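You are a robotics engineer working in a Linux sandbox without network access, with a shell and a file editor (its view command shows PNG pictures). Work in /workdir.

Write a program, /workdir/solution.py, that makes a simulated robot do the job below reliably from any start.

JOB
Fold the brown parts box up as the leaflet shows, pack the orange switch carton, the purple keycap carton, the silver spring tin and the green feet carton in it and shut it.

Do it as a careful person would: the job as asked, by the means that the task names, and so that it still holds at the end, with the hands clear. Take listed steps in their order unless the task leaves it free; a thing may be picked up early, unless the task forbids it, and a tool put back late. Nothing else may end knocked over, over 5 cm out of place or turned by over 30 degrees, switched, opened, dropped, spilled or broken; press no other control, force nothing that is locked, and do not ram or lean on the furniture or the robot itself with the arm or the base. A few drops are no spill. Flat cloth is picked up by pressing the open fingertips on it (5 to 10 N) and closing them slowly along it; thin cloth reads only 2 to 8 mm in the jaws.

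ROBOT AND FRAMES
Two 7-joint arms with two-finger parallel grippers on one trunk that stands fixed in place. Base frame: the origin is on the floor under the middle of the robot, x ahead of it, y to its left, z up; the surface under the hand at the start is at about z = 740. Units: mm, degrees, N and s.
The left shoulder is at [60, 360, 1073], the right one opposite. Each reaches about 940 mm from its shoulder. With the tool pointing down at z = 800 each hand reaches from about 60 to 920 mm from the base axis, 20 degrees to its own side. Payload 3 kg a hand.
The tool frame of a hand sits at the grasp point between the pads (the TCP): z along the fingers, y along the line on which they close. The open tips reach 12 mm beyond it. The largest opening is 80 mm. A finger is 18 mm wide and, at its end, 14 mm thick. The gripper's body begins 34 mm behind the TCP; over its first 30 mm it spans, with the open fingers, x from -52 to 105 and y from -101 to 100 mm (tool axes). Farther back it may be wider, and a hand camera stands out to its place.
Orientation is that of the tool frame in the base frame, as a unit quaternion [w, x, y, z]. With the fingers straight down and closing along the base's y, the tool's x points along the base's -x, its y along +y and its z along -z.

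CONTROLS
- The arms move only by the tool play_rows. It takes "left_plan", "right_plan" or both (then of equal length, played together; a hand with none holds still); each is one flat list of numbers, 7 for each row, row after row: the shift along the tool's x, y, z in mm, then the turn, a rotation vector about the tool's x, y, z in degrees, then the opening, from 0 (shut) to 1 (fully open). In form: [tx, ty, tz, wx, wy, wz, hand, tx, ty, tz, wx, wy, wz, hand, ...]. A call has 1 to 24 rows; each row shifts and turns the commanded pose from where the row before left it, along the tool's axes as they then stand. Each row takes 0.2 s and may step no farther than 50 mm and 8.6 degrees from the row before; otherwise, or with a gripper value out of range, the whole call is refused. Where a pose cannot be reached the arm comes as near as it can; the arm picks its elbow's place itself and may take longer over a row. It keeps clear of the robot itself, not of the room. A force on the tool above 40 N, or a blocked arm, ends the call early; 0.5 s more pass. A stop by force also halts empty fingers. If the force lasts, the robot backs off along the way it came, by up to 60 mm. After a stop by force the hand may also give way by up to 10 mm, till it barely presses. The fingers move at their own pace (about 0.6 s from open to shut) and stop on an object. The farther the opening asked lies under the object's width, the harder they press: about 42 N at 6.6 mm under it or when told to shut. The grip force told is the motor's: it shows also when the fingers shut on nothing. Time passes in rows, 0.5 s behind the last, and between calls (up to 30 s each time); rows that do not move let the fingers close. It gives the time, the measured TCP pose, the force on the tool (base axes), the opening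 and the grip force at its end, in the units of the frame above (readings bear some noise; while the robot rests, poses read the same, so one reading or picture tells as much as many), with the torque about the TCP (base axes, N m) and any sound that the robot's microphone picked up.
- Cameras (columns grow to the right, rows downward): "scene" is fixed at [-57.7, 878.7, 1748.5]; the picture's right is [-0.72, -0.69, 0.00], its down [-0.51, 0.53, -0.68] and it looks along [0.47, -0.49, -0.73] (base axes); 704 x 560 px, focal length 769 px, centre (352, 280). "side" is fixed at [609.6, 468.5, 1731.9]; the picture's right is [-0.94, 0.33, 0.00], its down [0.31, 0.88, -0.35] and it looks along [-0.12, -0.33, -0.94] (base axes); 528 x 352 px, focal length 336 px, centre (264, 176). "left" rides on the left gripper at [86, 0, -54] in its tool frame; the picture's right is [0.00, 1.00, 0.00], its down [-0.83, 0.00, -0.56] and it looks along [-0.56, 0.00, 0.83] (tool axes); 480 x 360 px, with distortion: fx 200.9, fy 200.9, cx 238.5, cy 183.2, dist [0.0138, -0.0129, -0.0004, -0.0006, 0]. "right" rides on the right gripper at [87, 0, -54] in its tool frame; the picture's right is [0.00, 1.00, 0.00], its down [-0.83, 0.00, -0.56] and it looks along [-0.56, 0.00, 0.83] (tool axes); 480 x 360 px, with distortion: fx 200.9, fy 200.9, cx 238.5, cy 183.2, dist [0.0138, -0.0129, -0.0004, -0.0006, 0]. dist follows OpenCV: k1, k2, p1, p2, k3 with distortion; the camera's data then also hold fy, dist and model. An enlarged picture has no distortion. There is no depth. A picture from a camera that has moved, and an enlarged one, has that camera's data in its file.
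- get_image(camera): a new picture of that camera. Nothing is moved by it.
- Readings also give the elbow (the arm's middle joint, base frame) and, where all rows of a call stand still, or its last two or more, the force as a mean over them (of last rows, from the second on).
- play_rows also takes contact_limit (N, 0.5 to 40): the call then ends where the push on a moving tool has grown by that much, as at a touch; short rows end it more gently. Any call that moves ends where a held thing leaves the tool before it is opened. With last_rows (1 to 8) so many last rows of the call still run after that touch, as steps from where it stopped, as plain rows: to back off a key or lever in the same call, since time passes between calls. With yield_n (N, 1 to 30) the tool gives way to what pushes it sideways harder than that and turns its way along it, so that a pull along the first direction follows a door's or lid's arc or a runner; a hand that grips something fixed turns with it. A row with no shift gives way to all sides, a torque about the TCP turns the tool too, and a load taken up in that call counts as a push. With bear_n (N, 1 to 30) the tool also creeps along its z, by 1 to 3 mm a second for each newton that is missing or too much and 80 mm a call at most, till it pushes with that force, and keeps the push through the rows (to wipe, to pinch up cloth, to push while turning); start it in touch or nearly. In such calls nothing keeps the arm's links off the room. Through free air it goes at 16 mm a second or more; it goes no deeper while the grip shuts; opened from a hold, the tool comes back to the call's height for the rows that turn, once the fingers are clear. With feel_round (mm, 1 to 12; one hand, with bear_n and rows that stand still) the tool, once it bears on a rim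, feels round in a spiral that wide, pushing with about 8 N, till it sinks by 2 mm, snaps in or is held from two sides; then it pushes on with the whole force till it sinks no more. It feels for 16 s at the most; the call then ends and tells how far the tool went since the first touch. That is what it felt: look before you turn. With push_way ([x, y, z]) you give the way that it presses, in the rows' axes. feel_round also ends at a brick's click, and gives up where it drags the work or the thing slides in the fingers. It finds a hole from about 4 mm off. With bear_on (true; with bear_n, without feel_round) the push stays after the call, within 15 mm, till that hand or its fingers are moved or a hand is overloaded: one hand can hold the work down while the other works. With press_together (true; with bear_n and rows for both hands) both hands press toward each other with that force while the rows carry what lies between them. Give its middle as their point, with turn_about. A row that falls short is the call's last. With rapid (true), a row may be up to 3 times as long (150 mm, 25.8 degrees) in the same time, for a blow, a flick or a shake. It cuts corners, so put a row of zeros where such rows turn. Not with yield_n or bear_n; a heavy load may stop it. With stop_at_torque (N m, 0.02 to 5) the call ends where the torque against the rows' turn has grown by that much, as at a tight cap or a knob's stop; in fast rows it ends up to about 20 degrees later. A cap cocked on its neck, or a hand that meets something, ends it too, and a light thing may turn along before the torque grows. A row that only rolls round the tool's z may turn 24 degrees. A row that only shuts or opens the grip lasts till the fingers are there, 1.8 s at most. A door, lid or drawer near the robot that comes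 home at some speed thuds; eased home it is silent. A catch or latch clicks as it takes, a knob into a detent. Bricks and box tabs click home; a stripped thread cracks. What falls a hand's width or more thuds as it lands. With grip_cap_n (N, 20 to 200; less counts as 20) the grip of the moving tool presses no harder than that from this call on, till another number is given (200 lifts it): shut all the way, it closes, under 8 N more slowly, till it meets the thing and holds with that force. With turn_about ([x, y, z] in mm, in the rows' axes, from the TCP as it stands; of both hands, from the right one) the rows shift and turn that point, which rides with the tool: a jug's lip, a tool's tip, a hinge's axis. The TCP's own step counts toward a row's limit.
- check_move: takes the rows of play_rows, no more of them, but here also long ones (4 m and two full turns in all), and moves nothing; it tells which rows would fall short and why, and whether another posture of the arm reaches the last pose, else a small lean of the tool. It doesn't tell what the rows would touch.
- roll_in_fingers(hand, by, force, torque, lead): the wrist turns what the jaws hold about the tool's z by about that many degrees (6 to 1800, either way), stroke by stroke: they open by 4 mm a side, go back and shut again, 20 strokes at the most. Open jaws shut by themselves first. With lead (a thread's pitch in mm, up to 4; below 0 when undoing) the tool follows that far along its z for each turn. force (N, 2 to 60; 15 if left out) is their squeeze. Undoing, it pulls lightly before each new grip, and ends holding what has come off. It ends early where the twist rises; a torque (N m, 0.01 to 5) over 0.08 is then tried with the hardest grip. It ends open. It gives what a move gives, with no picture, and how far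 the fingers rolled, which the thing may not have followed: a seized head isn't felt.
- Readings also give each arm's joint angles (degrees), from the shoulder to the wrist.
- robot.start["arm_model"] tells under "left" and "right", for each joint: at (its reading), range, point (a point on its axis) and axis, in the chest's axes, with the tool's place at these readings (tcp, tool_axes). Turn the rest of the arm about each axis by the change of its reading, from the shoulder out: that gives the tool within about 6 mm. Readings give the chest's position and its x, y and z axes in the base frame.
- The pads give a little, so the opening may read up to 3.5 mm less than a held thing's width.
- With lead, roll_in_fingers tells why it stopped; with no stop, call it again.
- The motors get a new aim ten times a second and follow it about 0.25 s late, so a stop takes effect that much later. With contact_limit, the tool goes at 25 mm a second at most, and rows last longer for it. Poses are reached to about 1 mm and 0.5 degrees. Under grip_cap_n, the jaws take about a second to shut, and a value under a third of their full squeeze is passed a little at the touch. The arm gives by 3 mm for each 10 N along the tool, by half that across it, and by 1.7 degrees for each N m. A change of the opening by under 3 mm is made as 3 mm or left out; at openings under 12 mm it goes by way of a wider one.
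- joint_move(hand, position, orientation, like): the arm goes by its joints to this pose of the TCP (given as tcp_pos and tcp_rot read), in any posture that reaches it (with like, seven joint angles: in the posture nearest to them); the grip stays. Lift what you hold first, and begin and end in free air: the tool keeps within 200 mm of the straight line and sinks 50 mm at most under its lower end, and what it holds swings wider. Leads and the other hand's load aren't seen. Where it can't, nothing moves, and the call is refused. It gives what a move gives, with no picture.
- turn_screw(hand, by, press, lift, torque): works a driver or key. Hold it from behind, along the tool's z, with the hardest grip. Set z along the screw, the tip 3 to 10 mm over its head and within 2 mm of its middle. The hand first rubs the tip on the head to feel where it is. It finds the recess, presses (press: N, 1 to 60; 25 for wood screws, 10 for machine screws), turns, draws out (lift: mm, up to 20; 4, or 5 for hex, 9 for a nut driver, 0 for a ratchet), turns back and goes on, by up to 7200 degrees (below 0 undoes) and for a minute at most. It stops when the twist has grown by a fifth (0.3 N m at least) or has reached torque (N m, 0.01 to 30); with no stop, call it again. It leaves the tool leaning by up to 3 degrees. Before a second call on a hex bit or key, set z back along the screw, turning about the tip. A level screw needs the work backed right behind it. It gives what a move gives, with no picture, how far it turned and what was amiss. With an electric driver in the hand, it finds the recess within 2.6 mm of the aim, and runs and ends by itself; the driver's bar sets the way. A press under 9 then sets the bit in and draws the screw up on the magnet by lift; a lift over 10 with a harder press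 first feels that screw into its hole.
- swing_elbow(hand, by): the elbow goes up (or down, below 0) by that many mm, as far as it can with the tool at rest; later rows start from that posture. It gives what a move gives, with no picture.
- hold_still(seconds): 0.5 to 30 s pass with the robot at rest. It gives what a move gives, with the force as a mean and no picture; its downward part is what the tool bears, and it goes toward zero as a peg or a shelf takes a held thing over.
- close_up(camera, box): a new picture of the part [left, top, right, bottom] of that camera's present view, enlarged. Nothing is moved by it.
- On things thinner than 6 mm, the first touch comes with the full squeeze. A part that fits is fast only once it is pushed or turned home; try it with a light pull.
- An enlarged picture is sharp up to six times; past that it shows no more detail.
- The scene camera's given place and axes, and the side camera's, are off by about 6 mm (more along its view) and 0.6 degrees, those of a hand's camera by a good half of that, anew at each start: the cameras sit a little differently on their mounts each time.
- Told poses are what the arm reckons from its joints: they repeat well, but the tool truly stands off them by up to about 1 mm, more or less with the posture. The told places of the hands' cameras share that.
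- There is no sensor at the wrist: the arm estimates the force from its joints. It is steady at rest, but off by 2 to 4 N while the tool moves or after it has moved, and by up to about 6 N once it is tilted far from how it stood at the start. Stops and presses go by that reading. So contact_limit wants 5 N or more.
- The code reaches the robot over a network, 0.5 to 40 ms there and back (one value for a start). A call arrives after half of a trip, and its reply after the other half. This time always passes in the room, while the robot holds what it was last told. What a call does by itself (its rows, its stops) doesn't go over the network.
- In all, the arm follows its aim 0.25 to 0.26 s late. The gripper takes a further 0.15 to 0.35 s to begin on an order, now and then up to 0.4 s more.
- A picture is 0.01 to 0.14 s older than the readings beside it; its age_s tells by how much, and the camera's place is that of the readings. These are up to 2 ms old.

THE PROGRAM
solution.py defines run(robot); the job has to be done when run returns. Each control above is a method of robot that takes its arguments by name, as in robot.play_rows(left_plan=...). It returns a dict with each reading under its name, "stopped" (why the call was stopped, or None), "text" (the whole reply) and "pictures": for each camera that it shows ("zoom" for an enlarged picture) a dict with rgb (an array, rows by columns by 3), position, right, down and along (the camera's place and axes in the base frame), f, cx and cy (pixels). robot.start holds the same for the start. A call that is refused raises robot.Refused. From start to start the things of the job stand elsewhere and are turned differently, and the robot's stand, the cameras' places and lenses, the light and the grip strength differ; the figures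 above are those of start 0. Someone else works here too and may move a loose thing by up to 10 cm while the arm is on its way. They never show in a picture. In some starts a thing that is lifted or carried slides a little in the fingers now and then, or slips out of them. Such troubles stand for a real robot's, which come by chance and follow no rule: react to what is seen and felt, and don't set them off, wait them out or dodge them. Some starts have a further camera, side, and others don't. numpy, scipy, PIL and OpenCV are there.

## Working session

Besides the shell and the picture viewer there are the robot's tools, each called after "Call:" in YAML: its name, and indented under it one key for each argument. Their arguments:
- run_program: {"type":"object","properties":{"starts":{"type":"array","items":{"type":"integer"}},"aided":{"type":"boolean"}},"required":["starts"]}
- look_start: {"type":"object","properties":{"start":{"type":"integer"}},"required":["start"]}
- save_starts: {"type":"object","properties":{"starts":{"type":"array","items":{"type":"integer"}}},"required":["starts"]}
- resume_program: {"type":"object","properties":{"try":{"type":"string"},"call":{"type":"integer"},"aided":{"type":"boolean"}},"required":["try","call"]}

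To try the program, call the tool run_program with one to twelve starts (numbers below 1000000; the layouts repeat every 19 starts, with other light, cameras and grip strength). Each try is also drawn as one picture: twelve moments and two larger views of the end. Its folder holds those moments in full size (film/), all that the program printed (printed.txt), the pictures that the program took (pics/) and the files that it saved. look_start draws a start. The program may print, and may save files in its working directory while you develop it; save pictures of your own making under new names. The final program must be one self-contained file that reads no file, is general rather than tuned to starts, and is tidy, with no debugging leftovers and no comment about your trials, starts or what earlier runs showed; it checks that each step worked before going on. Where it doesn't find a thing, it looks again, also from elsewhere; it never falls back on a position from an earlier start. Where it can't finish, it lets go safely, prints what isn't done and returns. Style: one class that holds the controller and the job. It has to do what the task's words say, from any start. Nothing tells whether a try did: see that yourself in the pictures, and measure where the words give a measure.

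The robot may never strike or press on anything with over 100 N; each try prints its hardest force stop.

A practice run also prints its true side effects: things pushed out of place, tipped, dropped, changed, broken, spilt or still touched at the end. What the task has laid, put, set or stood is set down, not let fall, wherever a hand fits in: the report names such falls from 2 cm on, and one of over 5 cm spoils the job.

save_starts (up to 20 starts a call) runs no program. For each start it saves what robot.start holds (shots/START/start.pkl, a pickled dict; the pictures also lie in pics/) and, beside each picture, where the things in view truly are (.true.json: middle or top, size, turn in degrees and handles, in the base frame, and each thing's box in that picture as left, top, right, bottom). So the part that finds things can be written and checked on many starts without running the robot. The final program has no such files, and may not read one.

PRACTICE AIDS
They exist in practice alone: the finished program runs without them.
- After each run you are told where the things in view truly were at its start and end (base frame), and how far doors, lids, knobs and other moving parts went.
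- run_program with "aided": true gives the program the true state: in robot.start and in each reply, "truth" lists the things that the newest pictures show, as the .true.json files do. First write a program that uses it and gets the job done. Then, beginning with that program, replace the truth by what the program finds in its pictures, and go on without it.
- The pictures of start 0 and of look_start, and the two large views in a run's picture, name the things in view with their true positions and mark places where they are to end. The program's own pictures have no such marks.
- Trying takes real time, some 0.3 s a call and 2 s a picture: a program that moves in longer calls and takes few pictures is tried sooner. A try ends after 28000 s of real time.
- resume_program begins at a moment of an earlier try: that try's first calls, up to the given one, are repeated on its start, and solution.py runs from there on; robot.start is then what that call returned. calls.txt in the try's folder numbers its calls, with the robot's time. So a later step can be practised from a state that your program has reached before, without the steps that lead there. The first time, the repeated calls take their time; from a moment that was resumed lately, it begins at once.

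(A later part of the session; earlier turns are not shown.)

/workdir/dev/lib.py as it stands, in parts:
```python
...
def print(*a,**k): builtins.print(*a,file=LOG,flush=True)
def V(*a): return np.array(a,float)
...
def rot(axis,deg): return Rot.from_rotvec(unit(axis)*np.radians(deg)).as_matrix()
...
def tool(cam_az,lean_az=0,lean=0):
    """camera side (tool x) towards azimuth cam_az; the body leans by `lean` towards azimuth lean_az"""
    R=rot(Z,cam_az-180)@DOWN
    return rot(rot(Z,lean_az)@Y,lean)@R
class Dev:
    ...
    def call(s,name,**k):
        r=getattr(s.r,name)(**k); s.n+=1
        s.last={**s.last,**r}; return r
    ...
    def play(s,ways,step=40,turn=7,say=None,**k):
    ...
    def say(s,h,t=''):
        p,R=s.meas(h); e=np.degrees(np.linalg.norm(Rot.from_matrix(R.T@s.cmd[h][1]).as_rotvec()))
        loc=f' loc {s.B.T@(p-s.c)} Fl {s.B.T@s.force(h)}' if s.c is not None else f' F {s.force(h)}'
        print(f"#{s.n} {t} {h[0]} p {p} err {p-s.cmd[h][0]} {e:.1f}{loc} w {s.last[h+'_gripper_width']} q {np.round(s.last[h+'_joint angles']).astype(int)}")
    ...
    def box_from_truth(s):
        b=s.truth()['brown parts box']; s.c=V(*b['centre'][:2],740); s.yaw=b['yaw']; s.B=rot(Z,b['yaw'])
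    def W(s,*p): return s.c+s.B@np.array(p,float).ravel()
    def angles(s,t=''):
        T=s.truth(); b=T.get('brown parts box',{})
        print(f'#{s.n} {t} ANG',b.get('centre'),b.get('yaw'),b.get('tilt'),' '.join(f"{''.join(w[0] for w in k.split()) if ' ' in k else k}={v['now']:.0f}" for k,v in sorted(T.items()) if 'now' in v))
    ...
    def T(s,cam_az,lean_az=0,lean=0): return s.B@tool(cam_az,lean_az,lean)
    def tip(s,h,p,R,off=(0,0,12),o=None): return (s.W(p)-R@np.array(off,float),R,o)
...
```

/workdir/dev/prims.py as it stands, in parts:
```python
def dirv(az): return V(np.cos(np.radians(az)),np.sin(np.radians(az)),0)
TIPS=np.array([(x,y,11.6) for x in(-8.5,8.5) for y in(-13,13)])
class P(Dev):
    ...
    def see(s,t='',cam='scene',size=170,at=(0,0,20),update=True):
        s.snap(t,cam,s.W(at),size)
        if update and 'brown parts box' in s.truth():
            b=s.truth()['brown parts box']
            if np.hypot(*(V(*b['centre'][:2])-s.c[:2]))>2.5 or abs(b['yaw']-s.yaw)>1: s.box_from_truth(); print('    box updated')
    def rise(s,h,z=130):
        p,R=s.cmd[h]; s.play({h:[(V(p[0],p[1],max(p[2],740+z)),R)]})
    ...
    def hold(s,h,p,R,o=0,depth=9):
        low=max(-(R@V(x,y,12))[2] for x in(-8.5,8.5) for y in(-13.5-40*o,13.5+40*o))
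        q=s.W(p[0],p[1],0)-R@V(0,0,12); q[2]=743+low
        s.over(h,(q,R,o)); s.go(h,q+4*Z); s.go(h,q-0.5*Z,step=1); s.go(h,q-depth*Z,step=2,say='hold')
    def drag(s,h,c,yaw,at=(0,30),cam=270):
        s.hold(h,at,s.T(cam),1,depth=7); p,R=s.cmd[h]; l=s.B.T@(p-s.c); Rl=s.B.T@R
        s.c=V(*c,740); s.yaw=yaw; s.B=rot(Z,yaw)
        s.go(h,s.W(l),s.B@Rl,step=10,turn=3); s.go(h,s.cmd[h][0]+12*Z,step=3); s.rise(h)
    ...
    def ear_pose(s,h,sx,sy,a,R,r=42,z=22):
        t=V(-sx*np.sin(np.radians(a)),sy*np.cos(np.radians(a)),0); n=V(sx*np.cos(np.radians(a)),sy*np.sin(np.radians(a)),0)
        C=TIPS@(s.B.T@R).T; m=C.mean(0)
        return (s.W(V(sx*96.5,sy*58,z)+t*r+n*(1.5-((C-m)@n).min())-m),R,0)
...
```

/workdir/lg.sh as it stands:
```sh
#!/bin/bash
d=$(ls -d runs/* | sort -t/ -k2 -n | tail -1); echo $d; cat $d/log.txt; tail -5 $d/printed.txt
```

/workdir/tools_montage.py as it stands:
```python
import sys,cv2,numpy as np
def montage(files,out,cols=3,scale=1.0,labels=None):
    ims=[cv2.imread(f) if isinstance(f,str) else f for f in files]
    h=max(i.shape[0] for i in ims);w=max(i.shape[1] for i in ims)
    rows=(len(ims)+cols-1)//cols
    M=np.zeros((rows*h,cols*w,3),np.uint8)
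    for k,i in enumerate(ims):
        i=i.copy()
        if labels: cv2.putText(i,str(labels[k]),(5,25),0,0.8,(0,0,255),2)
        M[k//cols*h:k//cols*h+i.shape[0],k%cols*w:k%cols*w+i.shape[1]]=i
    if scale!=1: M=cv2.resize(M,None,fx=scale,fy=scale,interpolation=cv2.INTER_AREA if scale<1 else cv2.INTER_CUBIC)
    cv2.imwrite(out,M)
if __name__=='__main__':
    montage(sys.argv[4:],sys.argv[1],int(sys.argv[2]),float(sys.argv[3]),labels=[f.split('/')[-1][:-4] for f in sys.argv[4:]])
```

```bash
cd /workdir; ls tmp start0 start0/pics shots/4 shots/4/pics; cat dev/e8.py; cat dev/e7.py; cat shots/4/pics/000_scene.true.json | head -c 6000
```

```text
shots/4:
pics
start.pkl

shots/4/pics:
000_left.json
000_left.png
000_left.true.json
000_right.json
000_right.png
000_right.true.json
000_scene.json
000_scene.png
000_scene.true.json
000_side.json
000_side.png
000_side.true.json

start0:
pics

start0/pics:
000_left.json
000_left.png
000_right.json
000_right.png
000_scene.json
000_scene.png
000_side.json
000_side.png

tmp:
m1.png
m2.png
m3.png
rect.png
v.py
def run(robot):
    d=P(robot); d.c=V(500,163,740); d.yaw=-80; d.B=rot(Z,-80)
    d.cmd['right']=(d.cmd['right'][0]-9*Z,d.cmd['right'][1])
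    h='left'; R=d.T(180,180,25); f=lambda a,r=36: d.crease_pose(h,(-96.5,0),180,r,a,R)
    e=f(35); e0=(e[0]+d.B@dirv(180)*25,R,0)
    d.over(h,e0); d.play({h:[e0]})
    def ang():
        d.call('get_image',camera='side'); return d.truth()['left side']['now']
    for peak,dwell in ((100,0),(100,0),(100,0),(100,5),(100,30),(135,0),(135,0),(135,5),(135,30),(135,30)):
        d.play({h:[f(a) for a in np.linspace(35,peak,12)]},step=12)
        if dwell: d.call('hold_still',seconds=dwell)
        a=ang(); F=d.B.T@d.force(h)
        d.play({h:[f(a) for a in np.linspace(peak,25,12)]},step=12)
        print(peak,dwell,'peak',a,'rest',ang(),F)
    d.call('hold_still',seconds=30); print(ang())
def run(robot):
    d=P(robot); d.c=V(500,163,740); d.yaw=-80; d.B=rot(Z,-80)
    d.say('right')
    R=d.T(270,0,3)
    D=d.dense('right',[(V(518,51,870),R,1)])
    print(d.call('check_move',right_plan=d.rows('right',D))['text'])
    r=d.play({'right':[(V(518,51,870),R,1)]})
    print(r['text']); print({k:v for k,v in r.items() if not k.startswith(('left_','right_','text'))})
{"time_s": 0.0, "things": [{"name": "brown parts box", "centre": [554.0, 134.0, 741.0], "size": [193.0, 123.0, 3.0], "yaw": -78.0, "tilt": 0, "foot_top_z": [740.0, 743.0], "box": [313, 307, 403, 420]}, {"name": "orange switch carton", "centre": [437.0, -211.0, 754.0], "size": [76.0, 38.0, 20.0], "yaw": 50.0, "tilt": 0, "foot_top_z": [744.0, 764.0], "box": [450, 201, 497, 236]}, {"name": "brown parts box inside", "top": [556.0, 134.0, 743.0], "size": [166.0, 86.0], "yaw": -78.0}, {"name": "purple keycap carton", "centre": [558.0, -193.0, 753.0], "size": [62.0, 40.0, 19.0], "yaw": 43.0, "tilt": 0, "foot_top_z": [744.0, 763.0], "box": [386, 197, 427, 228]}, {"name": "silver spring tin", "centre": [490.0, -266.0, 753.0], "size":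 [42.0, 42.0, 18.0], "yaw": 47.0, "tilt": 0, "foot_top_z": [744.0, 762.0], "box": [439, 183, 462, 205]}, {"name": "green feet carton", "centre": [505.0, -137.0, 753.0], "size": [44.0, 36.0, 18.0], "yaw": 53.0, "tilt": 0, "foot_top_z": [744.0, 762.0], "box": [412, 224, 445, 253]}, {"name": "teal t-shirt", "centre": [529.0, -536.0, 786.0], "corners": [[442.0, -622.0, 807.0], [624.0, -638.0, 755.0], [609.0, -441.0, 745.0], [483.0, -418.0, 750.0]], "top_z": 881.0, "own_corners": [[627.0, -579.0, 742.0], [595.0, -560.0, 741.0], [626.0, -496.0, 770.0], [625.0, -510.0, 744.0]], "lies_open": 0.12, "neck": [470.0, -515.0, 819.0], "box": [404, 57, 512, 151]}, {"name": "brown parts box left back ear", "centre": [614.0, 270.0, 741.0], "handles": [[637.0, 264.0, 741.0]], "moves": "turns", "axis": [0.2, -0.98, 0.0], "pivot": [587.0, 265.0, 741.0], "now": 0.0, "shut_open": [90.0, 0.0], "box": [271, 412, 315, 444]}, {"name": "brown parts box left lid wing", "centre": [699.0, 276.0, 741.0], "handles": [[707.0, 293.0, 741.0]], "moves": "turns", "axis": [0.98, 0.2, 0.0], "pivot": [700.0, 258.0, 741.0], "now": 0.0, "shut_open": [90.0, 0.0], "box": [205, 403, 274, 432]}, {"name": "brown parts box back wall", "centre": [639.0, 151.0, 741.0], "moves": "turns", "axis": [0.2, -0.98, 0.0], "pivot": [615.0, 146.0, 741.0], "now": -0.0, "shut_open": [90.0, 0.0], "box": [278, 305, 327, 414]}, {"name": "brown parts box lid", "centre": [718.0, 167.0, 741.0], "moves": "turns", "axis": [0.2, -0.98, 0.0], "pivot": [663.0, 156.0, 741.0], "now": -0.0, "shut_open": [90.0, 0.0], "box": [200, 303, 296, 409]}, {"name": "blue order tray", "centre": [496.0, -204.0, 746.0], "size": [220.0, 170.0, 12.0], "yaw": 47.0, "tilt": 0, "foot_top_z": [740.0, 752.0], "box": [366, 172, 516, 270]}, {"name": "brown parts box left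 side", "centre": [530.0, 253.0, 741.0], "moves": "turns", "axis": [0.98, 0.2, 0.0], "pivot": [535.0, 229.0, 741.0], "now": 0.0, "shut_open": [90.0, 0.0], "box": [310, 413, 398, 452]}, {"name": "brown parts box lid flap", "centre": [793.0, 183.0, 741.0], "handles": [[806.0, 185.0, 741.0]], "moves": "turns", "axis": [0.2, -0.98, 0.0], "pivot": [773.0, 179.0, 741.0], "now": 0.0, "shut_open": [90.0, 0.0], "box": [175, 306, 226, 400]}, {"name": "brown parts box right lid wing", "centre": [743.0, 60.0, 741.0], "handles": [[757.0, 48.0, 741.0]], "moves": "turns", "axis": [-0.98, -0.2, 0.0], "pivot": [737.0, 77.0, 741.0], "now": 0.0, "shut_open": [90.0, 0.0], "box": [232, 285, 292, 307]}, {"name": "brown parts box right back ear", "centre": [663.0, 33.0, 741.0], "handles": [[682.0, 41.0, 741.0]], "moves": "turns", "axis": [0.2, -0.98, 0.0], "pivot": [636.0, 26.0, 741.0], "now": 0.0, "shut_open": [90.0, 0.0], "box": [294, 284, 331, 306]}]}
```

View /workdir/start0/pics/000_scene.png

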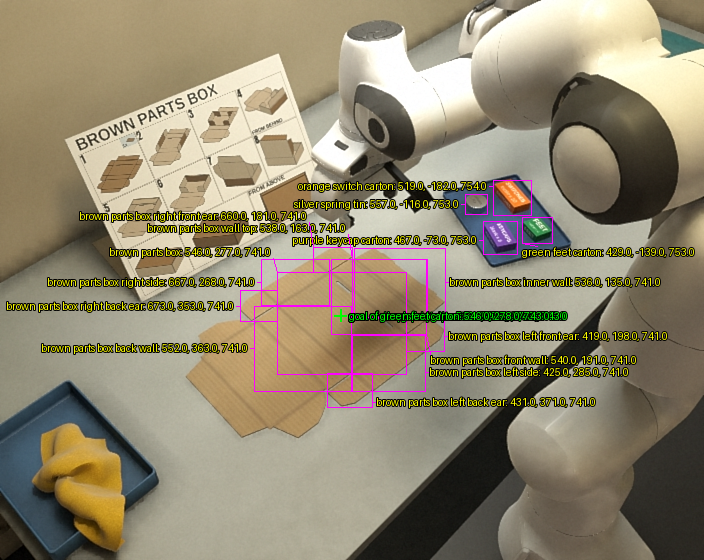

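View /workdir/tmp/rect.png

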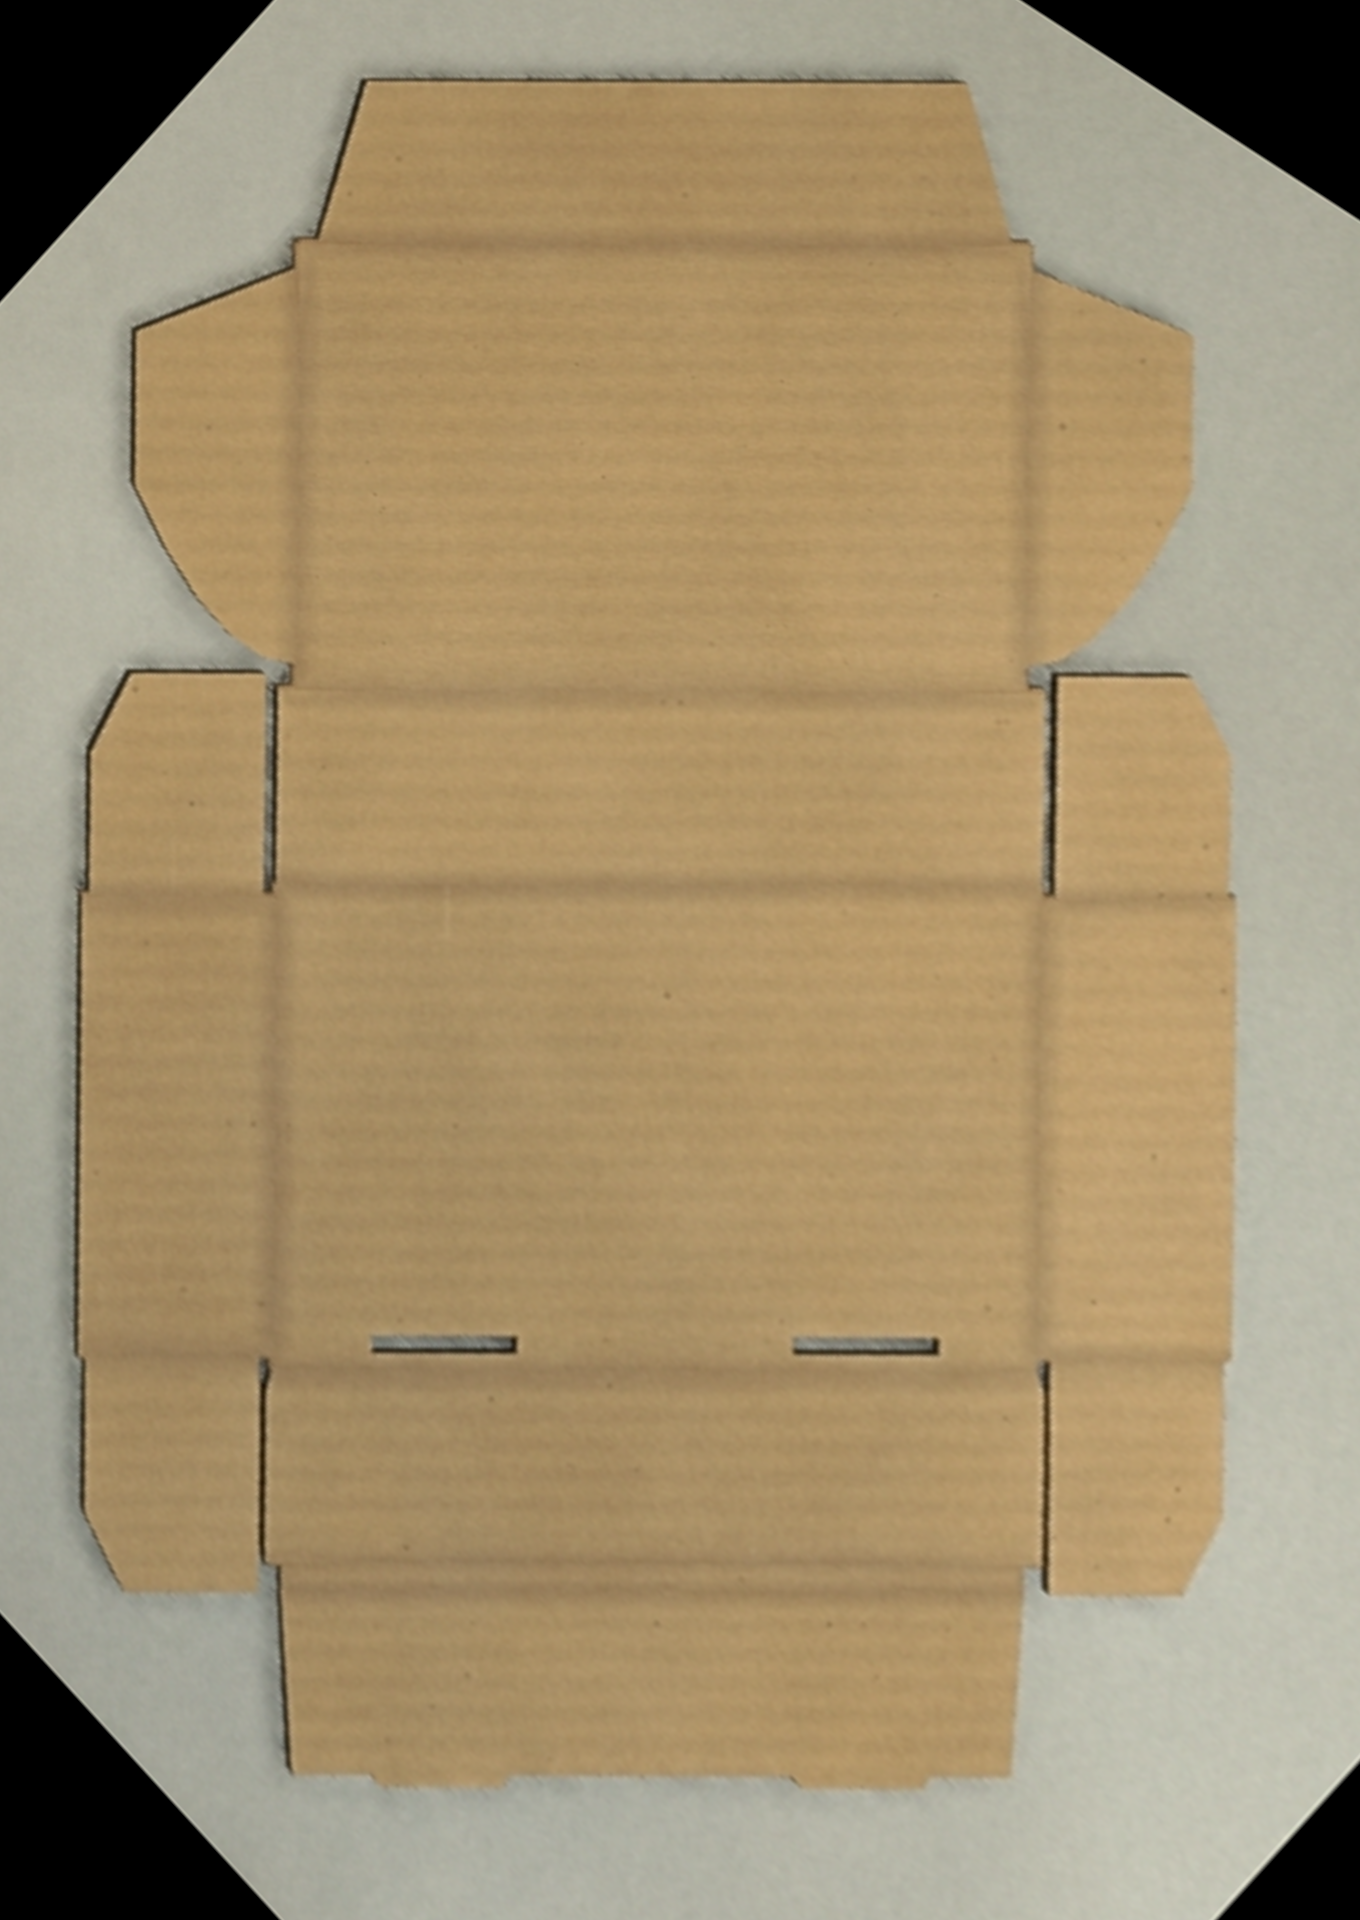

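```bash
cd /workdir; ls runs/002_start0/pics runs/010_start4 runs/010_start4/pics runs/008_start4/pics | head -120; cat runs/008_start4/log.txt; cat runs/008_start4/calls.txt | cut -c1-150
```

```text
runs/002_start0/pics:
000_left.json
000_left.png
000_right.json
000_right.png
000_scene.json
000_scene.png
000_side.json
000_side.png
002_scene.json
002_scene.png
003_zoom.json
003_zoom.png
004_zoom.json
004_zoom.png
005_zoom.json
005_zoom.png
006_zoom.json
006_zoom.png
007_zoom.json
007_zoom.png
008_zoom.json
008_zoom.png
009_zoom.json
009_zoom.png
010_zoom.json
010_zoom.png
011_zoom.json
011_zoom.png
012_zoom.json
012_zoom.png
013_zoom.json
013_zoom.png
014_zoom.json
014_zoom.png
015_zoom.json
015_zoom.png
016_zoom.json
016_zoom.png
017_zoom.json
017_zoom.png

runs/008_start4/pics:
000_left.json
000_left.png
000_right.json
000_right.png
000_scene.json
000_scene.png
000_side.json
000_side.png
011_zoom.json
011_zoom.png
029_zoom.json
029_zoom.png
036_zoom.json
036_zoom.png
039_zoom.json
039_zoom.png
047_zoom.json
047_zoom.png
051_zoom.json
051_zoom.png
057_zoom.json
057_zoom.png
061_zoom.json
061_zoom.png
078_zoom.json
078_zoom.png
086_zoom.json
086_zoom.png
090_zoom.json
090_zoom.png
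095_zoom.json
095_zoom.png

runs/010_start4:
calls.txt
film
film.png
log.txt
pics
printed.txt
solution.py

runs/010_start4/pics:
030_zoom.json
030_zoom.png
036_side.json
036_side.png
039_side.json
039_side.png
041_side.json
041_side.png
044_side.json
044_side.png
046_side.json
046_side.png
049_side.json
049_side.png
053_side.json
053_side.png
055_side.json
055_side.png
060_side.json
060_side.png
062_side.json
062_side.png
065_side.json
065_side.png
067_side.json
067_side.png
069_side.json
069_side.png
072_side.json
072_side.png
076_side.json
076_side.png
078_side.json
078_side.png
#5 hold l p [583.6 139.6 755. ] err [ 0.3 -0.6  7. ] 0.2 loc [ 0.7 30.1 15. ] Fl [ 0.5 -7.9 13.2] w 80.0 q [ 19  36   4 121  -6  23  39]
#9 dragged ANG [499.0, 163.0, 742.0] -80.0 0 bw=0 fw=0 iw=0 lbe=0 lfe=-0 ls=0 lid=-0 rbe=0 rs=0 wt=0
    box updated
#16 hold r p [510.3 100.  757.4] err [0.2 0.1 9.2] 0.3 loc [64.   0.2 17.4] Fl [ 0.5 -7.4 20.2] w 0.0 q [ 20  46  24 111   4  16 -68]
#23 lifted ANG [500.0, 163.0, 741.0] -80.0 0 bw=0 fw=0 iw=0 lbe=0 lfe=-0 ls=32 rbe=0 rfe=0 rs=0 wt=0
#28 peak 145 ANG [500.0, 163.0, 741.0] -80.0 0 bw=0 fw=0 iw=0 lbe=-12 lfe=-12 ls=141 rbe=0 rfe=0 rs=0 wt=0
#31 free ANG [500.0, 163.0, 741.0] -80.0 0 bw=0 fw=0 iw=0 lbe=-1 lfe=-1 ls=72 rbe=0 rfe=0 rs=0 wt=0
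#36 OFF l p [487.1 234.5 772.1] err [-0.   4.2  5.7] 0.2 loc [-72.5   0.7  32.1] Fl [-9.8 -3.7 11. ] w 0.0 q [   5   23   11  142   76   19 -139]
#37 peak 160 ANG [501.0, 163.0, 741.0] -80.0 0 bw=0 fw=0 iw=0 lbe=-35 lfe=-35 ls=149 rbe=0 rfe=0 rs=0 wt=0
#40 free ANG [501.0, 163.0, 741.0] -80.0 0 bw=0 fw=0 iw=0 lbe=-19 lfe=-19 ls=82 rbe=0 rfe=0 rs=0 wt=0
#44 OFF l p [487.1 232.8 768.6] err [-0.3  4.2  6.7] 0.2 loc [-70.8   0.4  28.6] Fl [-8.5 -4.4 18.7] w 0.0 q [   7   23   10  141   77   19 -139]
#45 peak 170 ANG [501.0, 163.0, 741.0] -80.0 0 bw=0 fw=0 iw=0 lbe=-56 lfe=-52 ls=155 rbe=0 rfe=0 rs=0 wt=0
#48 free ANG [501.0, 163.0, 741.0] -80.0 0 bw=0 fw=0 iw=0 lbe=-26 lfe=-24 ls=86 rbe=0 rfe=0 rs=0 wt=0
#55 hold l p [489.9 216.5 756.8] err [0.1 1.2 9. ] 0.4 loc [-54.3   0.3  16.8] Fl [-0.8 -7.8 23.7] w 0.0 q [   5   26   16  142   52    7 -113]
#57 OFF r p [514.4  18.5 881. ] err [ -4.3 -32.6  11. ] 15.7 loc [145.   -9.9 141. ] Fl [-1.5  0.3 -0.2] w 80.0 q [ 22  22  17 122  -4  32  16]
#58 OFF r p [520.2  24.3 769. ] err [  1.5 -26.8  11.5] 15.8 loc [140.3  -3.2  29. ] Fl [-1.4 -0.1  0.1] w 80.0 q [ 26  37  12 118  -8  21  18]
#59 OFF r p [515.2  34.6 765.2] err [ -1.7 -26.8  11.4] 15.8 loc [129.3  -6.3  25.2] Fl [-1.6 -0.9 -0.6] w 80.0 q [ 28  38  12 117  -9  21  19]
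#60 OFF r p [504.8  50.7 802.1] err [ -6.6 -42.2   8.6] 15.8 loc [111.6 -13.8  62.1] Fl [-1.  -0.8  0. ] w 80.0 q [ 28  34  13 118  -8  25  21]
#61 OFF r p [524.1   9.2 810.8] err [  4.8 -38.9   7.8] 15.8 loc [155.8  -2.   70.8] Fl [-1.8 -1.4  0.1] w 80.0 q [ 23  31  14 121  -6  25  16]
#62 lifted ANG [500.0, 162.0, 741.0] -80.0 0 bw=0 fw=0 iw=0 lbe=-26 lfe=-24 ls=86 rbe=0 rfe=-0 rs=0 wt=0
#63 OFF r p [521.7   4.8 877.2] err [  2.4 -43.3   7.2] 15.8 loc [159.7  -5.1 137.2] Fl [-1.7 -1.2  0.2] w 80.0 q [ 21  22  17 122  -4  32  14]
#64 OFF r p [541.3 -35.1 875.4] err [ 14.3 -39.6   5.4] 15.8 loc [202.4   7.3 135.4] Fl [-3.6 -1.1  0. ] w 0.0 q [-24  35  53 125  -1  30 -92]
#65 OFF r p [545.2 -28.7 771.5] err [ 18.2 -33.2   6.1] 15.8 loc [196.8  12.2  31.5] Fl [-3.9 -0.3  1. ] w 0.0 q [-14  48  42 120  -8  21 -92]
#67 OFF r p [505.6  54.4 776.4] err [ -5.3 -40.9   9.1] 15.7 loc [108.1 -12.4  36.4] Fl [-3.7  0.2  0. ] w 0.0 q [ -3  48  40 118  -8  18 -83]
#68 peak 158 ANG [501.0, 162.0, 741.0] -80.0 0 bw=0 fw=0 iw=0 lbe=-26 lfe=-24 ls=86 rbe=0 rfe=-0 rs=0 wt=0
#69 OFF r p [527.9   4.6 789.7] err [  7.5 -37.2   7.3] 15.8 loc [161.    1.   49.7] Fl [-3.2 -1.6  0.3] w 0.0 q [-10  46  43 121  -6  21 -88]
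#70 OFF r p [524.4  -1.2 876.9] err [  4.  -43.    6.9] 15.6 loc [166.1  -3.5 136.9] Fl [-4.2 -1.4 -0.3] w 0.0 q [-20  35  53 124  -2  28 -88]
#71 free ANG [501.0, 162.0, 741.0] -80.0 0 bw=0 fw=0 iw=0 lbe=-26 lfe=-24 ls=86 rbe=0 rfe=-0 rs=0 wt=0
#72 OFF r p [524.4  -1.  876.9] err [  4.  -42.8   6.9] 15.7 loc [165.9  -3.5 136.9] Fl [-4.3 -1.4 -0.3] w 0.0 q [-20  35  53 124  -2  28 -88]
#73 OFF r p [ 550.5 -180.8  927.7] err [ 50.5 -43.8  -2.3] 15.7 loc [347.5  -9.  187.7] Fl [-3.5 -0.3  0.4] w 0.0 q [ -53   24   67  131    7   42 -108]
#76 end ANG [500.0, 163.0, 741.0] -80.0 0 lbe=-26 lfe=-24 llw=0 ls=86 rbe=0 rfe=-0 rlw=0 rs=0
1 1.3 s play_rows
2 3.0 s play_rows
3 4.1 s play_rows
4 5.6 s play_rows
5 6.9 s play_rows
6 9.1 s play_rows
7 10.4 s play_rows
8 11.6 s play_rows
9 11.6 s close_up
10 12.4 s play_rows
11 15.2 s play_rows
12 16.0 s play_rows
13 19.5 s play_rows
14 20.6 s play_rows
15 22.1 s play_rows
16 23.6 s play_rows
17 25.1 s play_rows
18 26.6 s play_rows
19 27.8 s play_rows
20 31.5 s play_rows
21 36.8 s play_rows
22 38.5 s play_rows
23 38.5 s close_up
24 39.5 s play_rows
25 42.8 s play_rows
26 43.9 s play_rows
27 49.2 s play_rows
28 49.2 s close_up
29 52.2 s play_rows
30 53.4 s play_rows
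31 53.5 s close_up
32 54.2 s play_rows
33 54.9 s play_rows
34 56.0 s play_rows
35 61.3 s play_rows
36 62.3 s play_rows
37 62.3 s close_up
38 66.4 s play_rows
39 67.5 s play_rows
40 67.5 s close_up
41 68.3 s play_rows
42 69.0 s play_rows
43 70.1 s play_rows
44 75.4 s play_rows
45 75.5 s close_up
46 80.2 s play_rows
47 81.3 s play_rows
48 81.3 s close_up
49 82.6 s play_rows
50 84.7 s play_rows
51 85.4 s play_rows
52 86.3 s play_rows
53 87.5 s play_rows
54 89.0 s play_rows
55 90.5 s play_rows
56 91.2 s play_rows
57 94.1 s play_rows
58 95.4 s play_rows
59 99.1 s play_rows
60 104.5 s play_rows
61 106.2 s play_rows
62 106.2 s close_up
63 107.3 s play_rows
64 110.7 s play_rows
65 111.9 s play_rows
66 117.2 s play_rows
67 118.5 s play_rows
68 118.5 s close_up
69 122.2 s play_rows
70 123.5 s play_rows
71 123.5 s close_up
72 124.2 s play_rows
73 126.5 s play_rows
74 127.8 s play_rows
75 129.7 s play_rows
76 129.7 s close_up
```

```bash
cd /workdir; python3 tools_montage.py tmp/m1.png 5 0.5 runs/002_start0/pics/0{03,04,05,06,07,08,09,10,11,12,13,14,15,16,17}_zoom.png; python3 -c "
import cv2;print(cv2.imread('tmp/m1.png').shape)"
```

```text
(840, 1760, 3)
```

View /workdir/tmp/m1.png

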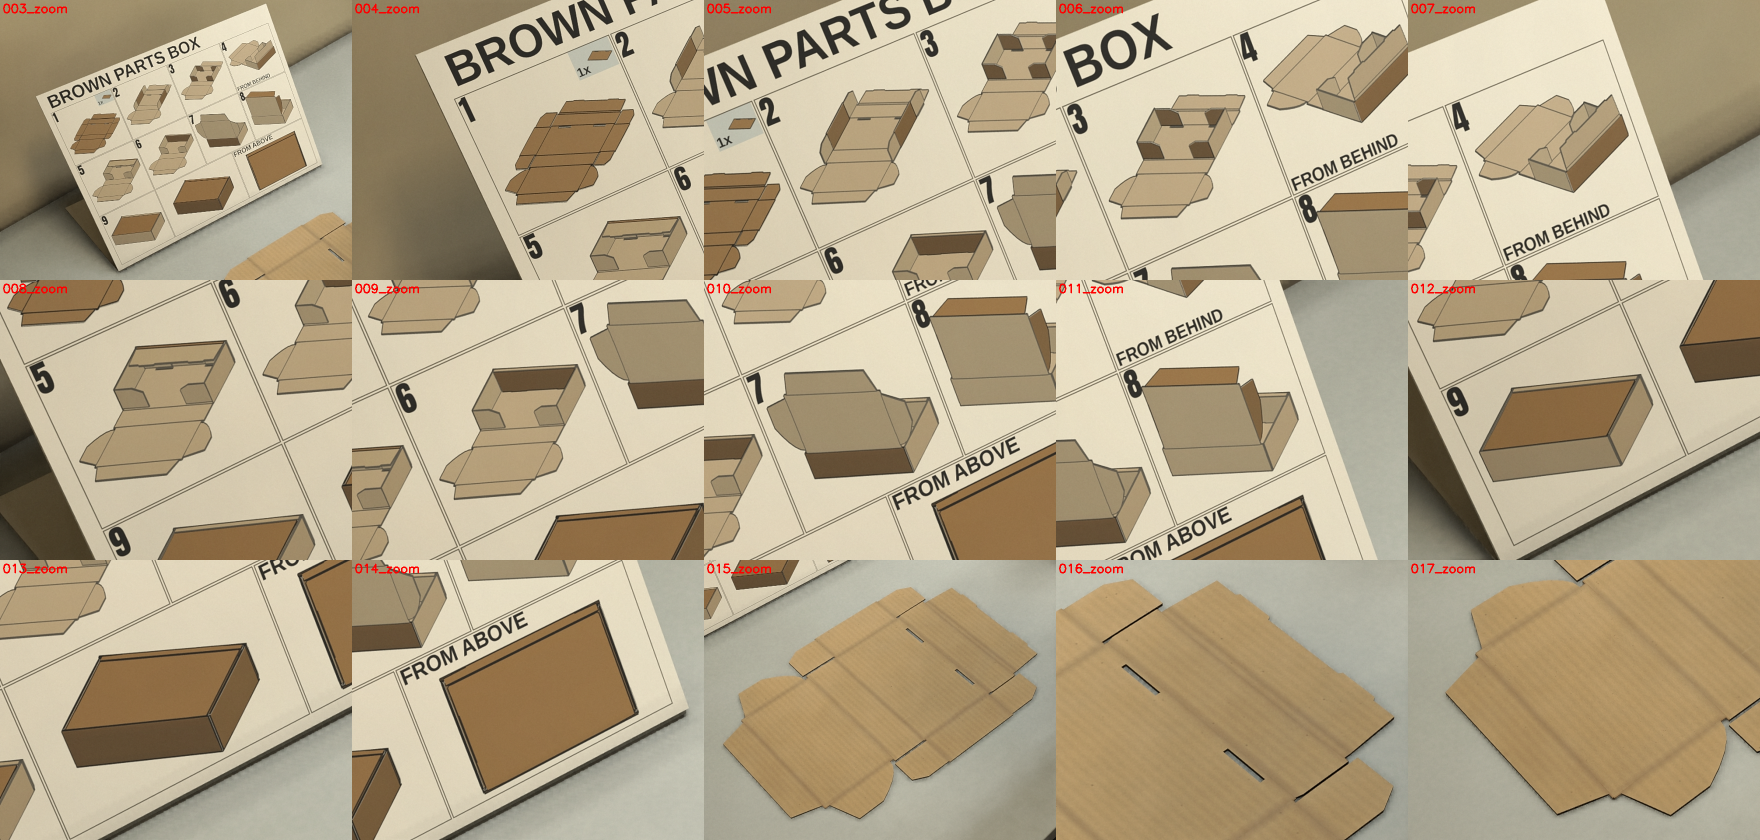

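```bash
cd /workdir; cat > dev/prims2.py <<'EOF'
def cs(a): return np.cos(np.radians(a)),np.sin(np.radians(a))
class Q(P):
    LOW={'left':60,'right':100}
    def split(s,h,R):
        """azimuth (in the arm's continuous range) and lean rotation vector"""
        ax=np.cross(-Z,R[:,2]); n=np.linalg.norm(ax); rv=ax/n*np.arctan2(n,-R[2,2]) if n>1e-9 else V(0,0,0)
        x=Rot.from_rotvec(-rv).apply(R[:,0]); az=np.degrees(np.arctan2(x[1],x[0]))
        return (az-s.LOW[h]+30)%360+s.LOW[h]-30,rv
    def route(s,h,pose,z=130):
        p,R=s.cmd[h]; q,Qr=pose[:2]; o=pose[2] if len(pose)>2 else None
        a=V(p[0],p[1],max(p[2],740+z)); b=V(q[0],q[1],max(q[2],740+z))
        (a0,l0),(a1,l1)=s.split(h,R),s.split(h,Qr)
        n=max(1,int(np.ceil(max(np.linalg.norm(b-a)/45,(abs(a1-a0)+np.degrees(np.linalg.norm(l1-l0)))/8))))
        way=[(a,R,None)] if a[2]>p[2]+1 else []
        for t in np.linspace(0,1,n+1)[1:]:
            way.append((a+(b-a)*t,Rot.from_rotvec(l0+(l1-l0)*t).as_matrix()@tool(a0+(a1-a0)*t),o))
        return way
    def over(s,h,pose,z=130): s.play({h:s.route(h,pose,z)},step=46,turn=8.2)
    def park(s,h):
        s.over(h,(V(480,s.c[1]+(330 if h=='left' else -400),940),tool(180)))
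    def wait(s,t): s.call('hold_still',seconds=t)
    def ang(s,t='',cam='side'):
        s.call('get_image',camera=cam); s.angles(t)
    def fold(s,h,hinge,az,L,cam,peak,r=None,pre=3.5,dwell=8,back=65,z=130,look=True):
        r=r or L-12
        R=s.T(cam,az,3); u=dirv(az); sg=np.sign((s.B.T@R)[:,1]@u); c=(0,40*sg,11.4); H=V(*hinge,1.5)
        def at(x,z): return s.tip(h,H+u*x+(z-1.5)*Z,R,c,1)
        def arc(r,a,n=0): co,si=cs(a); return at(r*co+n*si,1.5+r*si-n*co)
        s.over(h,at(L+7,0),z); s.play({h:[at(L+7,4)]}); s.play({h:[at(L+7,-.3),at(L-pre,.3)]},step=1)
        rad=lambda a: np.interp(a,[0,40,70,90],[L-pre,L-pre,L-pre-5,r])
        off=lambda a: np.interp(a,[70,90],[0,1.8])
        s.play({h:[arc(rad(a),a,off(a)) for a in [*range(2,41,3),*np.linspace(45,peak,int((peak-45)/6))]]},step=6)
        if look: s.see(f'peak {peak}',update=False); s.say(h)
        s.wait(dwell)
        s.play({h:[arc(r,a,1.8) for a in np.linspace(peak,90,8)]+[at(L*cs(back)[0]+4,r)]},step=10); s.rise(h,z)
    def ear(s,h,sx,sy,peak,cam,r=42,z=24,dwell=8):
        R=s.T(cam); f=lambda a: s.ear_pose(h,sx,sy,a,R,r,z)
        e=f(0); e0=(e[0]+s.B@V(sx*16,0,0),R,0)
        s.over(h,e0); s.play({h:[e0]})
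        s.play({h:[f(a) for a in np.linspace(0,peak,20)]},step=8)
        s.see(f'ear peak {peak}',update=False); s.wait(dwell)
        s.play({h:[f(a) for a in np.linspace(peak,65,8)]},step=10); s.rise(h)
EOF
cat > b.sh <<'EOF'
#!/bin/bash
cat dev/kin.py dev/lib.py dev/prims.py dev/prims2.py "$@" > solution.py
EOF
cat > dev/e9.py <<'EOF'
def run(robot):
    d=Q(robot); d.box_from_truth()
    d.park('right')
    d.drag('left',(540,235),0,at=(0,30),cam=270); d.park('left'); d.see('dragged')
    d.drag('left',(540,235),0,at=(0,30),cam=180); d.park('left'); d.see('dragged'); d.box_from_truth()
    d.hold('right',(0,-140),d.T(270),1,depth=10)
    d.fold('left',(-96.5,0),180,49.5,90,138); d.see('near side')
    d.fold('left',(96.5,0),0,49.5,90,138); d.see('far side')
    d.ear('left',1,1,145,90); d.see('far back ear')
    d.ear('left',-1,1,145,90); d.see('near back ear')
    d.park('right')
    d.hold('left',(0,170),d.T(90),1,depth=10)
    d.ear('right',1,-1,145,270); d.see('far front ear')
    d.ear('right',-1,-1,145,270); d.see('near front ear')
    d.rise('left'); d.see('end')
EOF
./b.sh dev/e9.py
```

```text
(no output)
```

Call:
run_program:
  starts: [4]
  aided: true

```text
start 4: the program ran to its end; ended at 183 s after 82 calls; force stops 0; side effects: none; picture: runs/011_start4/film.png
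truly, at the start (base frame, mm): brown parts box middle [554.0, 134.0, 741.0], turned -78.0 degrees; orange switch carton middle [437.0, -211.0, 754.0], turned 50.0 degrees; brown parts box inside top [556.0, 134.0, 743.0], turned -78.0 degrees; purple keycap carton middle [558.0, -193.0, 753.0], turned 43.0 degrees; silver spring tin middle [490.0, -266.0, 753.0], turned 47.0 degrees; green feet carton middle [505.0, -137.0, 753.0], turned 53.0 degrees; teal t-shirt middle [529.0, -536.0, 786.0], its own corners (two of the hem, then the upper outer ends) [[627.0, -579.0, 742.0], [595.0, -560.0, 741.0], [626.0, -496.0, 770.0], [625.0, -510.0, 744.0]], the middle of its top edge [470.0, -515.0, 819.0], 12% lying open; brown parts box left back ear middle [614.0, 270.0, 741.0], turned to 0.0 degrees (shut 90.0, open 0.0); brown parts box left lid wing middle [699.0, 276.0, 741.0], turned to 0.0 degrees (shut 90.0, open 0.0); brown parts box back wall middle [639.0, 151.0, 741.0], turned to -0.0 degrees (shut 90.0, open 0.0); brown parts box lid middle [718.0, 167.0, 741.0], turned to -0.0 degrees (shut 90.0, open 0.0); blue order tray middle [496.0, -204.0, 746.0], turned 47.0 degrees; brown parts box left side middle [530.0, 253.0, 741.0], turned to 0.0 degrees (shut 90.0, open 0.0); brown parts box lid flap middle [793.0, 183.0, 741.0], turned to 0.0 degrees (shut 90.0, open 0.0); brown parts box right lid wing middle [743.0, 60.0, 741.0], turned to 0.0 degrees (shut 90.0, open 0.0); brown parts box right back ear middle [663.0, 33.0, 741.0], turned to 0.0 degrees (shut 90.0, open 0.0)
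truly, at the end (base frame, mm): brown parts box middle [533.0, 232.0, 742.0], turned -47.0 degrees; orange switch carton middle [437.0, -211.0, 754.0], turned 50.0 degrees; brown parts box inside top [534.0, 233.0, 743.0], turned -47.0 degrees; purple keycap carton middle [558.0, -193.0, 753.0], turned 43.0 degrees; silver spring tin middle [490.0, -266.0, 753.0], turned 47.0 degrees; green feet carton middle [505.0, -137.0, 753.0], turned 53.0 degrees; brown parts box front wall middle [470.0, 173.0, 742.0], turned to 0.0 degrees (shut 90.0, open 0.0); brown parts box left front ear middle [386.0, 261.0, 743.0], turned to -0.0 degrees (shut 90.0, open 0.0); brown parts box wall top middle [449.0, 154.0, 742.0], turned to -0.0 degrees (shut 90.0, open 0.0); brown parts box left side middle [450.0, 320.0, 743.0], turned to 3.9 degrees (shut 90.0, open 0.0); brown parts box inner wall middle [429.0, 135.0, 741.0], turned to 0.0 degrees (shut 90.0, open 0.0); brown parts box lid middle [655.0, 346.0, 742.0], turned to 0.0 degrees (shut 90.0, open 0.0); brown parts box lid flap middle [711.0, 399.0, 742.0], turned to 0.1 degrees (shut 90.0, open 0.0); brown parts box back wall middle [596.0, 291.0, 742.0], turned to -0.0 degrees (shut 90.0, open 0.0); brown parts box left back ear middle [513.0, 379.0, 743.0], turned to 0.1 degrees (shut 90.0, open 0.0); brown parts box left lid wing middle [582.0, 429.0, 742.0], turned to 0.1 degrees (shut 90.0, open 0.0)
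truly, parts that move: brown parts box left back ear turns from 90 (shut) to 0 (open) degrees: 0 at the start, 0 to 0.2 on the way, 0.1 at the end; brown parts box left lid wing turns from 90 (shut) to 0 (open) degrees: 0 at the start, 0 to 0.1 on the way, 0.1 at the end; brown parts box back wall turns from 90 (shut) to 0 (open) degrees: -0 at the start, -0.1 to 0.1 on the way, -0 at the end; brown parts box lid turns from 90 (shut) to 0 (open) degrees: -0 at the start, -0 to -0 on the way, 0 at the end; brown parts box left side turns from 90 (shut) to 0 (open) degrees: 0 at the start, 0 to 3.9 on the way, 3.9 at the end; brown parts box lid flap turns from 90 (shut) to 0 (open) degrees: 0 at the start, 0 to 0.1 on the way, 0.1 at the end; brown parts box right lid wing turns from 90 (shut) to 0 (open) degrees: 0 at the start, 0 to 0.2 on the way, 0.2 at the end; brown parts box right back ear turns from 90 (shut) to 0 (open) degrees: 0 at the start, 0 to 0.2 on the way, 0.1 at the end
```

```bash
cd /workdir; ./lg.sh
```

```text
runs/011_start4
#5 hold l p [583.8 139.9 755.2] err [ 0.5 -0.3  7.2] 0.1 loc [ 0.4 30.4 15.2] Fl [-3.3 -7.5 14.5] w 80.0 q [ 18  36   4 121  -6  23  39]
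#11 dragged ANG [530.0, 208.0, 741.0] -58.0 0 lbe=0 lfe=0 llw=0 ls=0 lid=0 rfe=0
    box updated
#15 hold l p [555.6 223.8 755.2] err [ 0.2 -0.1  7.2] 0.1 loc [ 0.2 30.1 15.2] Fl [-4.2 -7.5 16.1] w 80.0 q [ 24  31  -7 132  12  18 -52]
#20 dragged ANG [526.0, 226.0, 741.0] -47.0 0 bw=0 lbe=0 llw=0 ls=0 lid=0 lf=-0
    box updated
#24 hold r p [423.9 131.1 755.1] err [ 0.3  0.6 10.1] 0.3 loc [  -0.2 -139.4   15.1] Fl [-0.5 -7.1 21.5] w 80.0 q [ 36  42  17 110 -22  30  25]
   STOP stopped in row 2 (left hand): the arm was blocked (arm near the other arm); the commanded pose is now the meas
#30 peak 138 ANG [530.0, 225.0, 742.0] -47.0 0 bw=0 fw=-0 iw=0 lbe=0 lfe=0 ls=4 lid=-0 rfe=1 rs=0 wt=-0
#30  l p [495.6 258.7 789.8] err [0. 0. 0.] 0.0 loc [-44.6   0.1  49.8] Fl [-0.1 -0.9 -1.5] w 80.0 q [   0   19   10  148   -8   11 -119]
#34 near side ANG [531.0, 226.0, 742.0] -47.0 0 bw=0 fw=-0 iw=0 lbe=0 lfe=0 llw=0 ls=4 rfe=1 rs=0 wt=-0
    box updated
   #36 GAP -41
   #37 GAP -52
   #38 GAP -46
   SHORT left  row 14 (row 14: the arm would meet the other arm; short by 6.0 mm and 0.0 degrees)
#39 peak 138 ANG [530.0, 230.0, 741.0] -47.0 0 bw=0 fw=-0 iw=0 lfe=0 ls=4 rbe=0 rfe=1 rlw=0 rs=0 wt=-0
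#39  l p [600.4 151.6 765.4] err [0. 0. 0.] 0.0 loc [101.7   0.   25.4] Fl [ 1.2 -2.4 -1.3] w 80.0 q [  52   42  -30  115   33   35 -137]
   #41 GAP -46
   SHORT left  row 1 (row 1: the arm would meet the other arm; short by 9.0 mm and 0.0 degrees)
#43 far side ANG [530.0, 230.0, 741.0] -47.0 0 bw=0 fw=-0 iw=0 lfe=0 ls=4 rbe=0 rfe=1 rlw=0 rs=0 wt=-0
    box updated
   #46 GAP -32
#47 ear peak 145 ANG [530.0, 231.0, 741.0] -47.0 0 bw=0 fw=-0 iw=0 lfe=0 lid=-0 rbe=0 rfe=1 rlw=0 rs=0 wt=-0
   #49 GAP 6
#51 far back ear ANG [531.0, 231.0, 741.0] -47.0 0 bw=0 fw=0 iw=0 lfe=0 lid=-0 rbe=0 rfe=1 rlw=0 rs=0 wt=-0
#55 ear peak 145 ANG [531.0, 232.0, 741.0] -47.0 0 bw=0 fw=-0 iw=0 lbe=0 lfe=0 llw=0 ls=4 lid=-0 rfe=1 wt=-0
#59 near back ear ANG [532.0, 232.0, 741.0] -47.0 0 bw=0 fw=-0 iw=0 lbe=0 lfe=-0 llw=0 ls=4 lid=-0 rfe=1 wt=-0
    box updated
#64 hold l p [657.4 347.7 755.2] err [ 1.1 -0.2 10.2] 0.2 loc [  0.9 170.6  15.2] Fl [-3.5 -6.3 16.3] w 79.6 q [   2   39    0  114    0   27 -136]
#68 ear peak 145 ANG [533.0, 232.0, 742.0] -47.0 0 bw=-0 fw=-0 iw=0 llw=0 lid=0 lf=0 rfe=1 rlw=0 rs=0 wt=-0
#72 far front ear ANG [533.0, 232.0, 742.0] -47.0 0 bw=-0 fw=0 lbe=0 llw=0 lid=0 lf=0 rbe=0 rfe=1 rlw=0 wt=-0
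   SHORT right row 16 (row 16: the arm would meet the other arm; short by 3.0 mm and 0.0 degrees)
#76 ear peak 145 ANG [533.0, 232.0, 742.0] -47.0 0 bw=-0 fw=0 iw=0 lfe=-0 llw=0 ls=4 lid=0 lf=0 rlw=0 wt=-0
   SHORT right row 1 (row 1: the arm would meet the other arm; short by 10.0 mm and 0.0 degrees)
   SHORT right row 1 (row 1: the arm would meet the other arm; short by 26.0 mm and 0.0 degrees)
#80 near front ear ANG [533.0, 232.0, 742.0] -47.0 0 bw=-0 fw=0 iw=0 lfe=-0 llw=0 ls=4 lid=0 lf=0 rlw=0 wt=-0
#82 end ANG [533.0, 232.0, 742.0] -47.0 0 bw=-0 fw=0 iw=0 lbe=0 lfe=-0 llw=0 ls=4 lid=0 lf=0 wt=-0
```

```bash
cd /workdir; cat >> dev/prims2.py <<'EOF'
    def twist(s,goal,yaw,depth=6,arm=125,mid=(0,40)):
        m0=s.W(*mid,0); dy=np.clip((yaw-s.yaw+180)%360-180,-75,75)
        m1=V(*goal,740)+rot(Z,yaw)@V(*mid,0)
        R={'left':tool(90),'right':tool(270,240,10)}
        def pose(h,t,z):
            sg=1 if h=='left' else -1
            p=m0+(m1-m0)*t+sg*arm*dirv(90+dy*(t-.5)); low=max((TIPS@R[h].T)[:,2]*-1)
            return (V(p[0],p[1],743+z+low)-R[h][:,2]*V(12,12,0),R[h],0)
        for h in R: s.over(h,pose(h,0,0),z=80)
        s.play({h:[pose(h,0,4)] for h in R}); s.play({h:[pose(h,0,-1)] for h in R},step=1); s.play({h:[pose(h,0,-depth)] for h in R},step=2)
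        s.play({h:[pose(h,t,-depth) for t in np.linspace(0,1,22)] for h in R},step=15,say='dragged')
        s.play({h:[pose(h,1,0),pose(h,1,40),pose(h,1,80)] for h in R})
        print('wanted',m1,s.yaw+dy); s.see('twist'); s.box_from_truth(); print('got',s.W(*mid,0),s.yaw)
EOF
cat > dev/e10.py <<'EOF'
def run(robot):
    d=Q(robot); d.box_from_truth()
    d.twist((530,225),0)
    d.twist((530,225),0)
    d.twist((530,225),75,depth=9)
    d.twist((530,225),0,depth=4)
    d.twist((530,225),0)
EOF
./b.sh dev/e10.py
```

```text
(no output)
```

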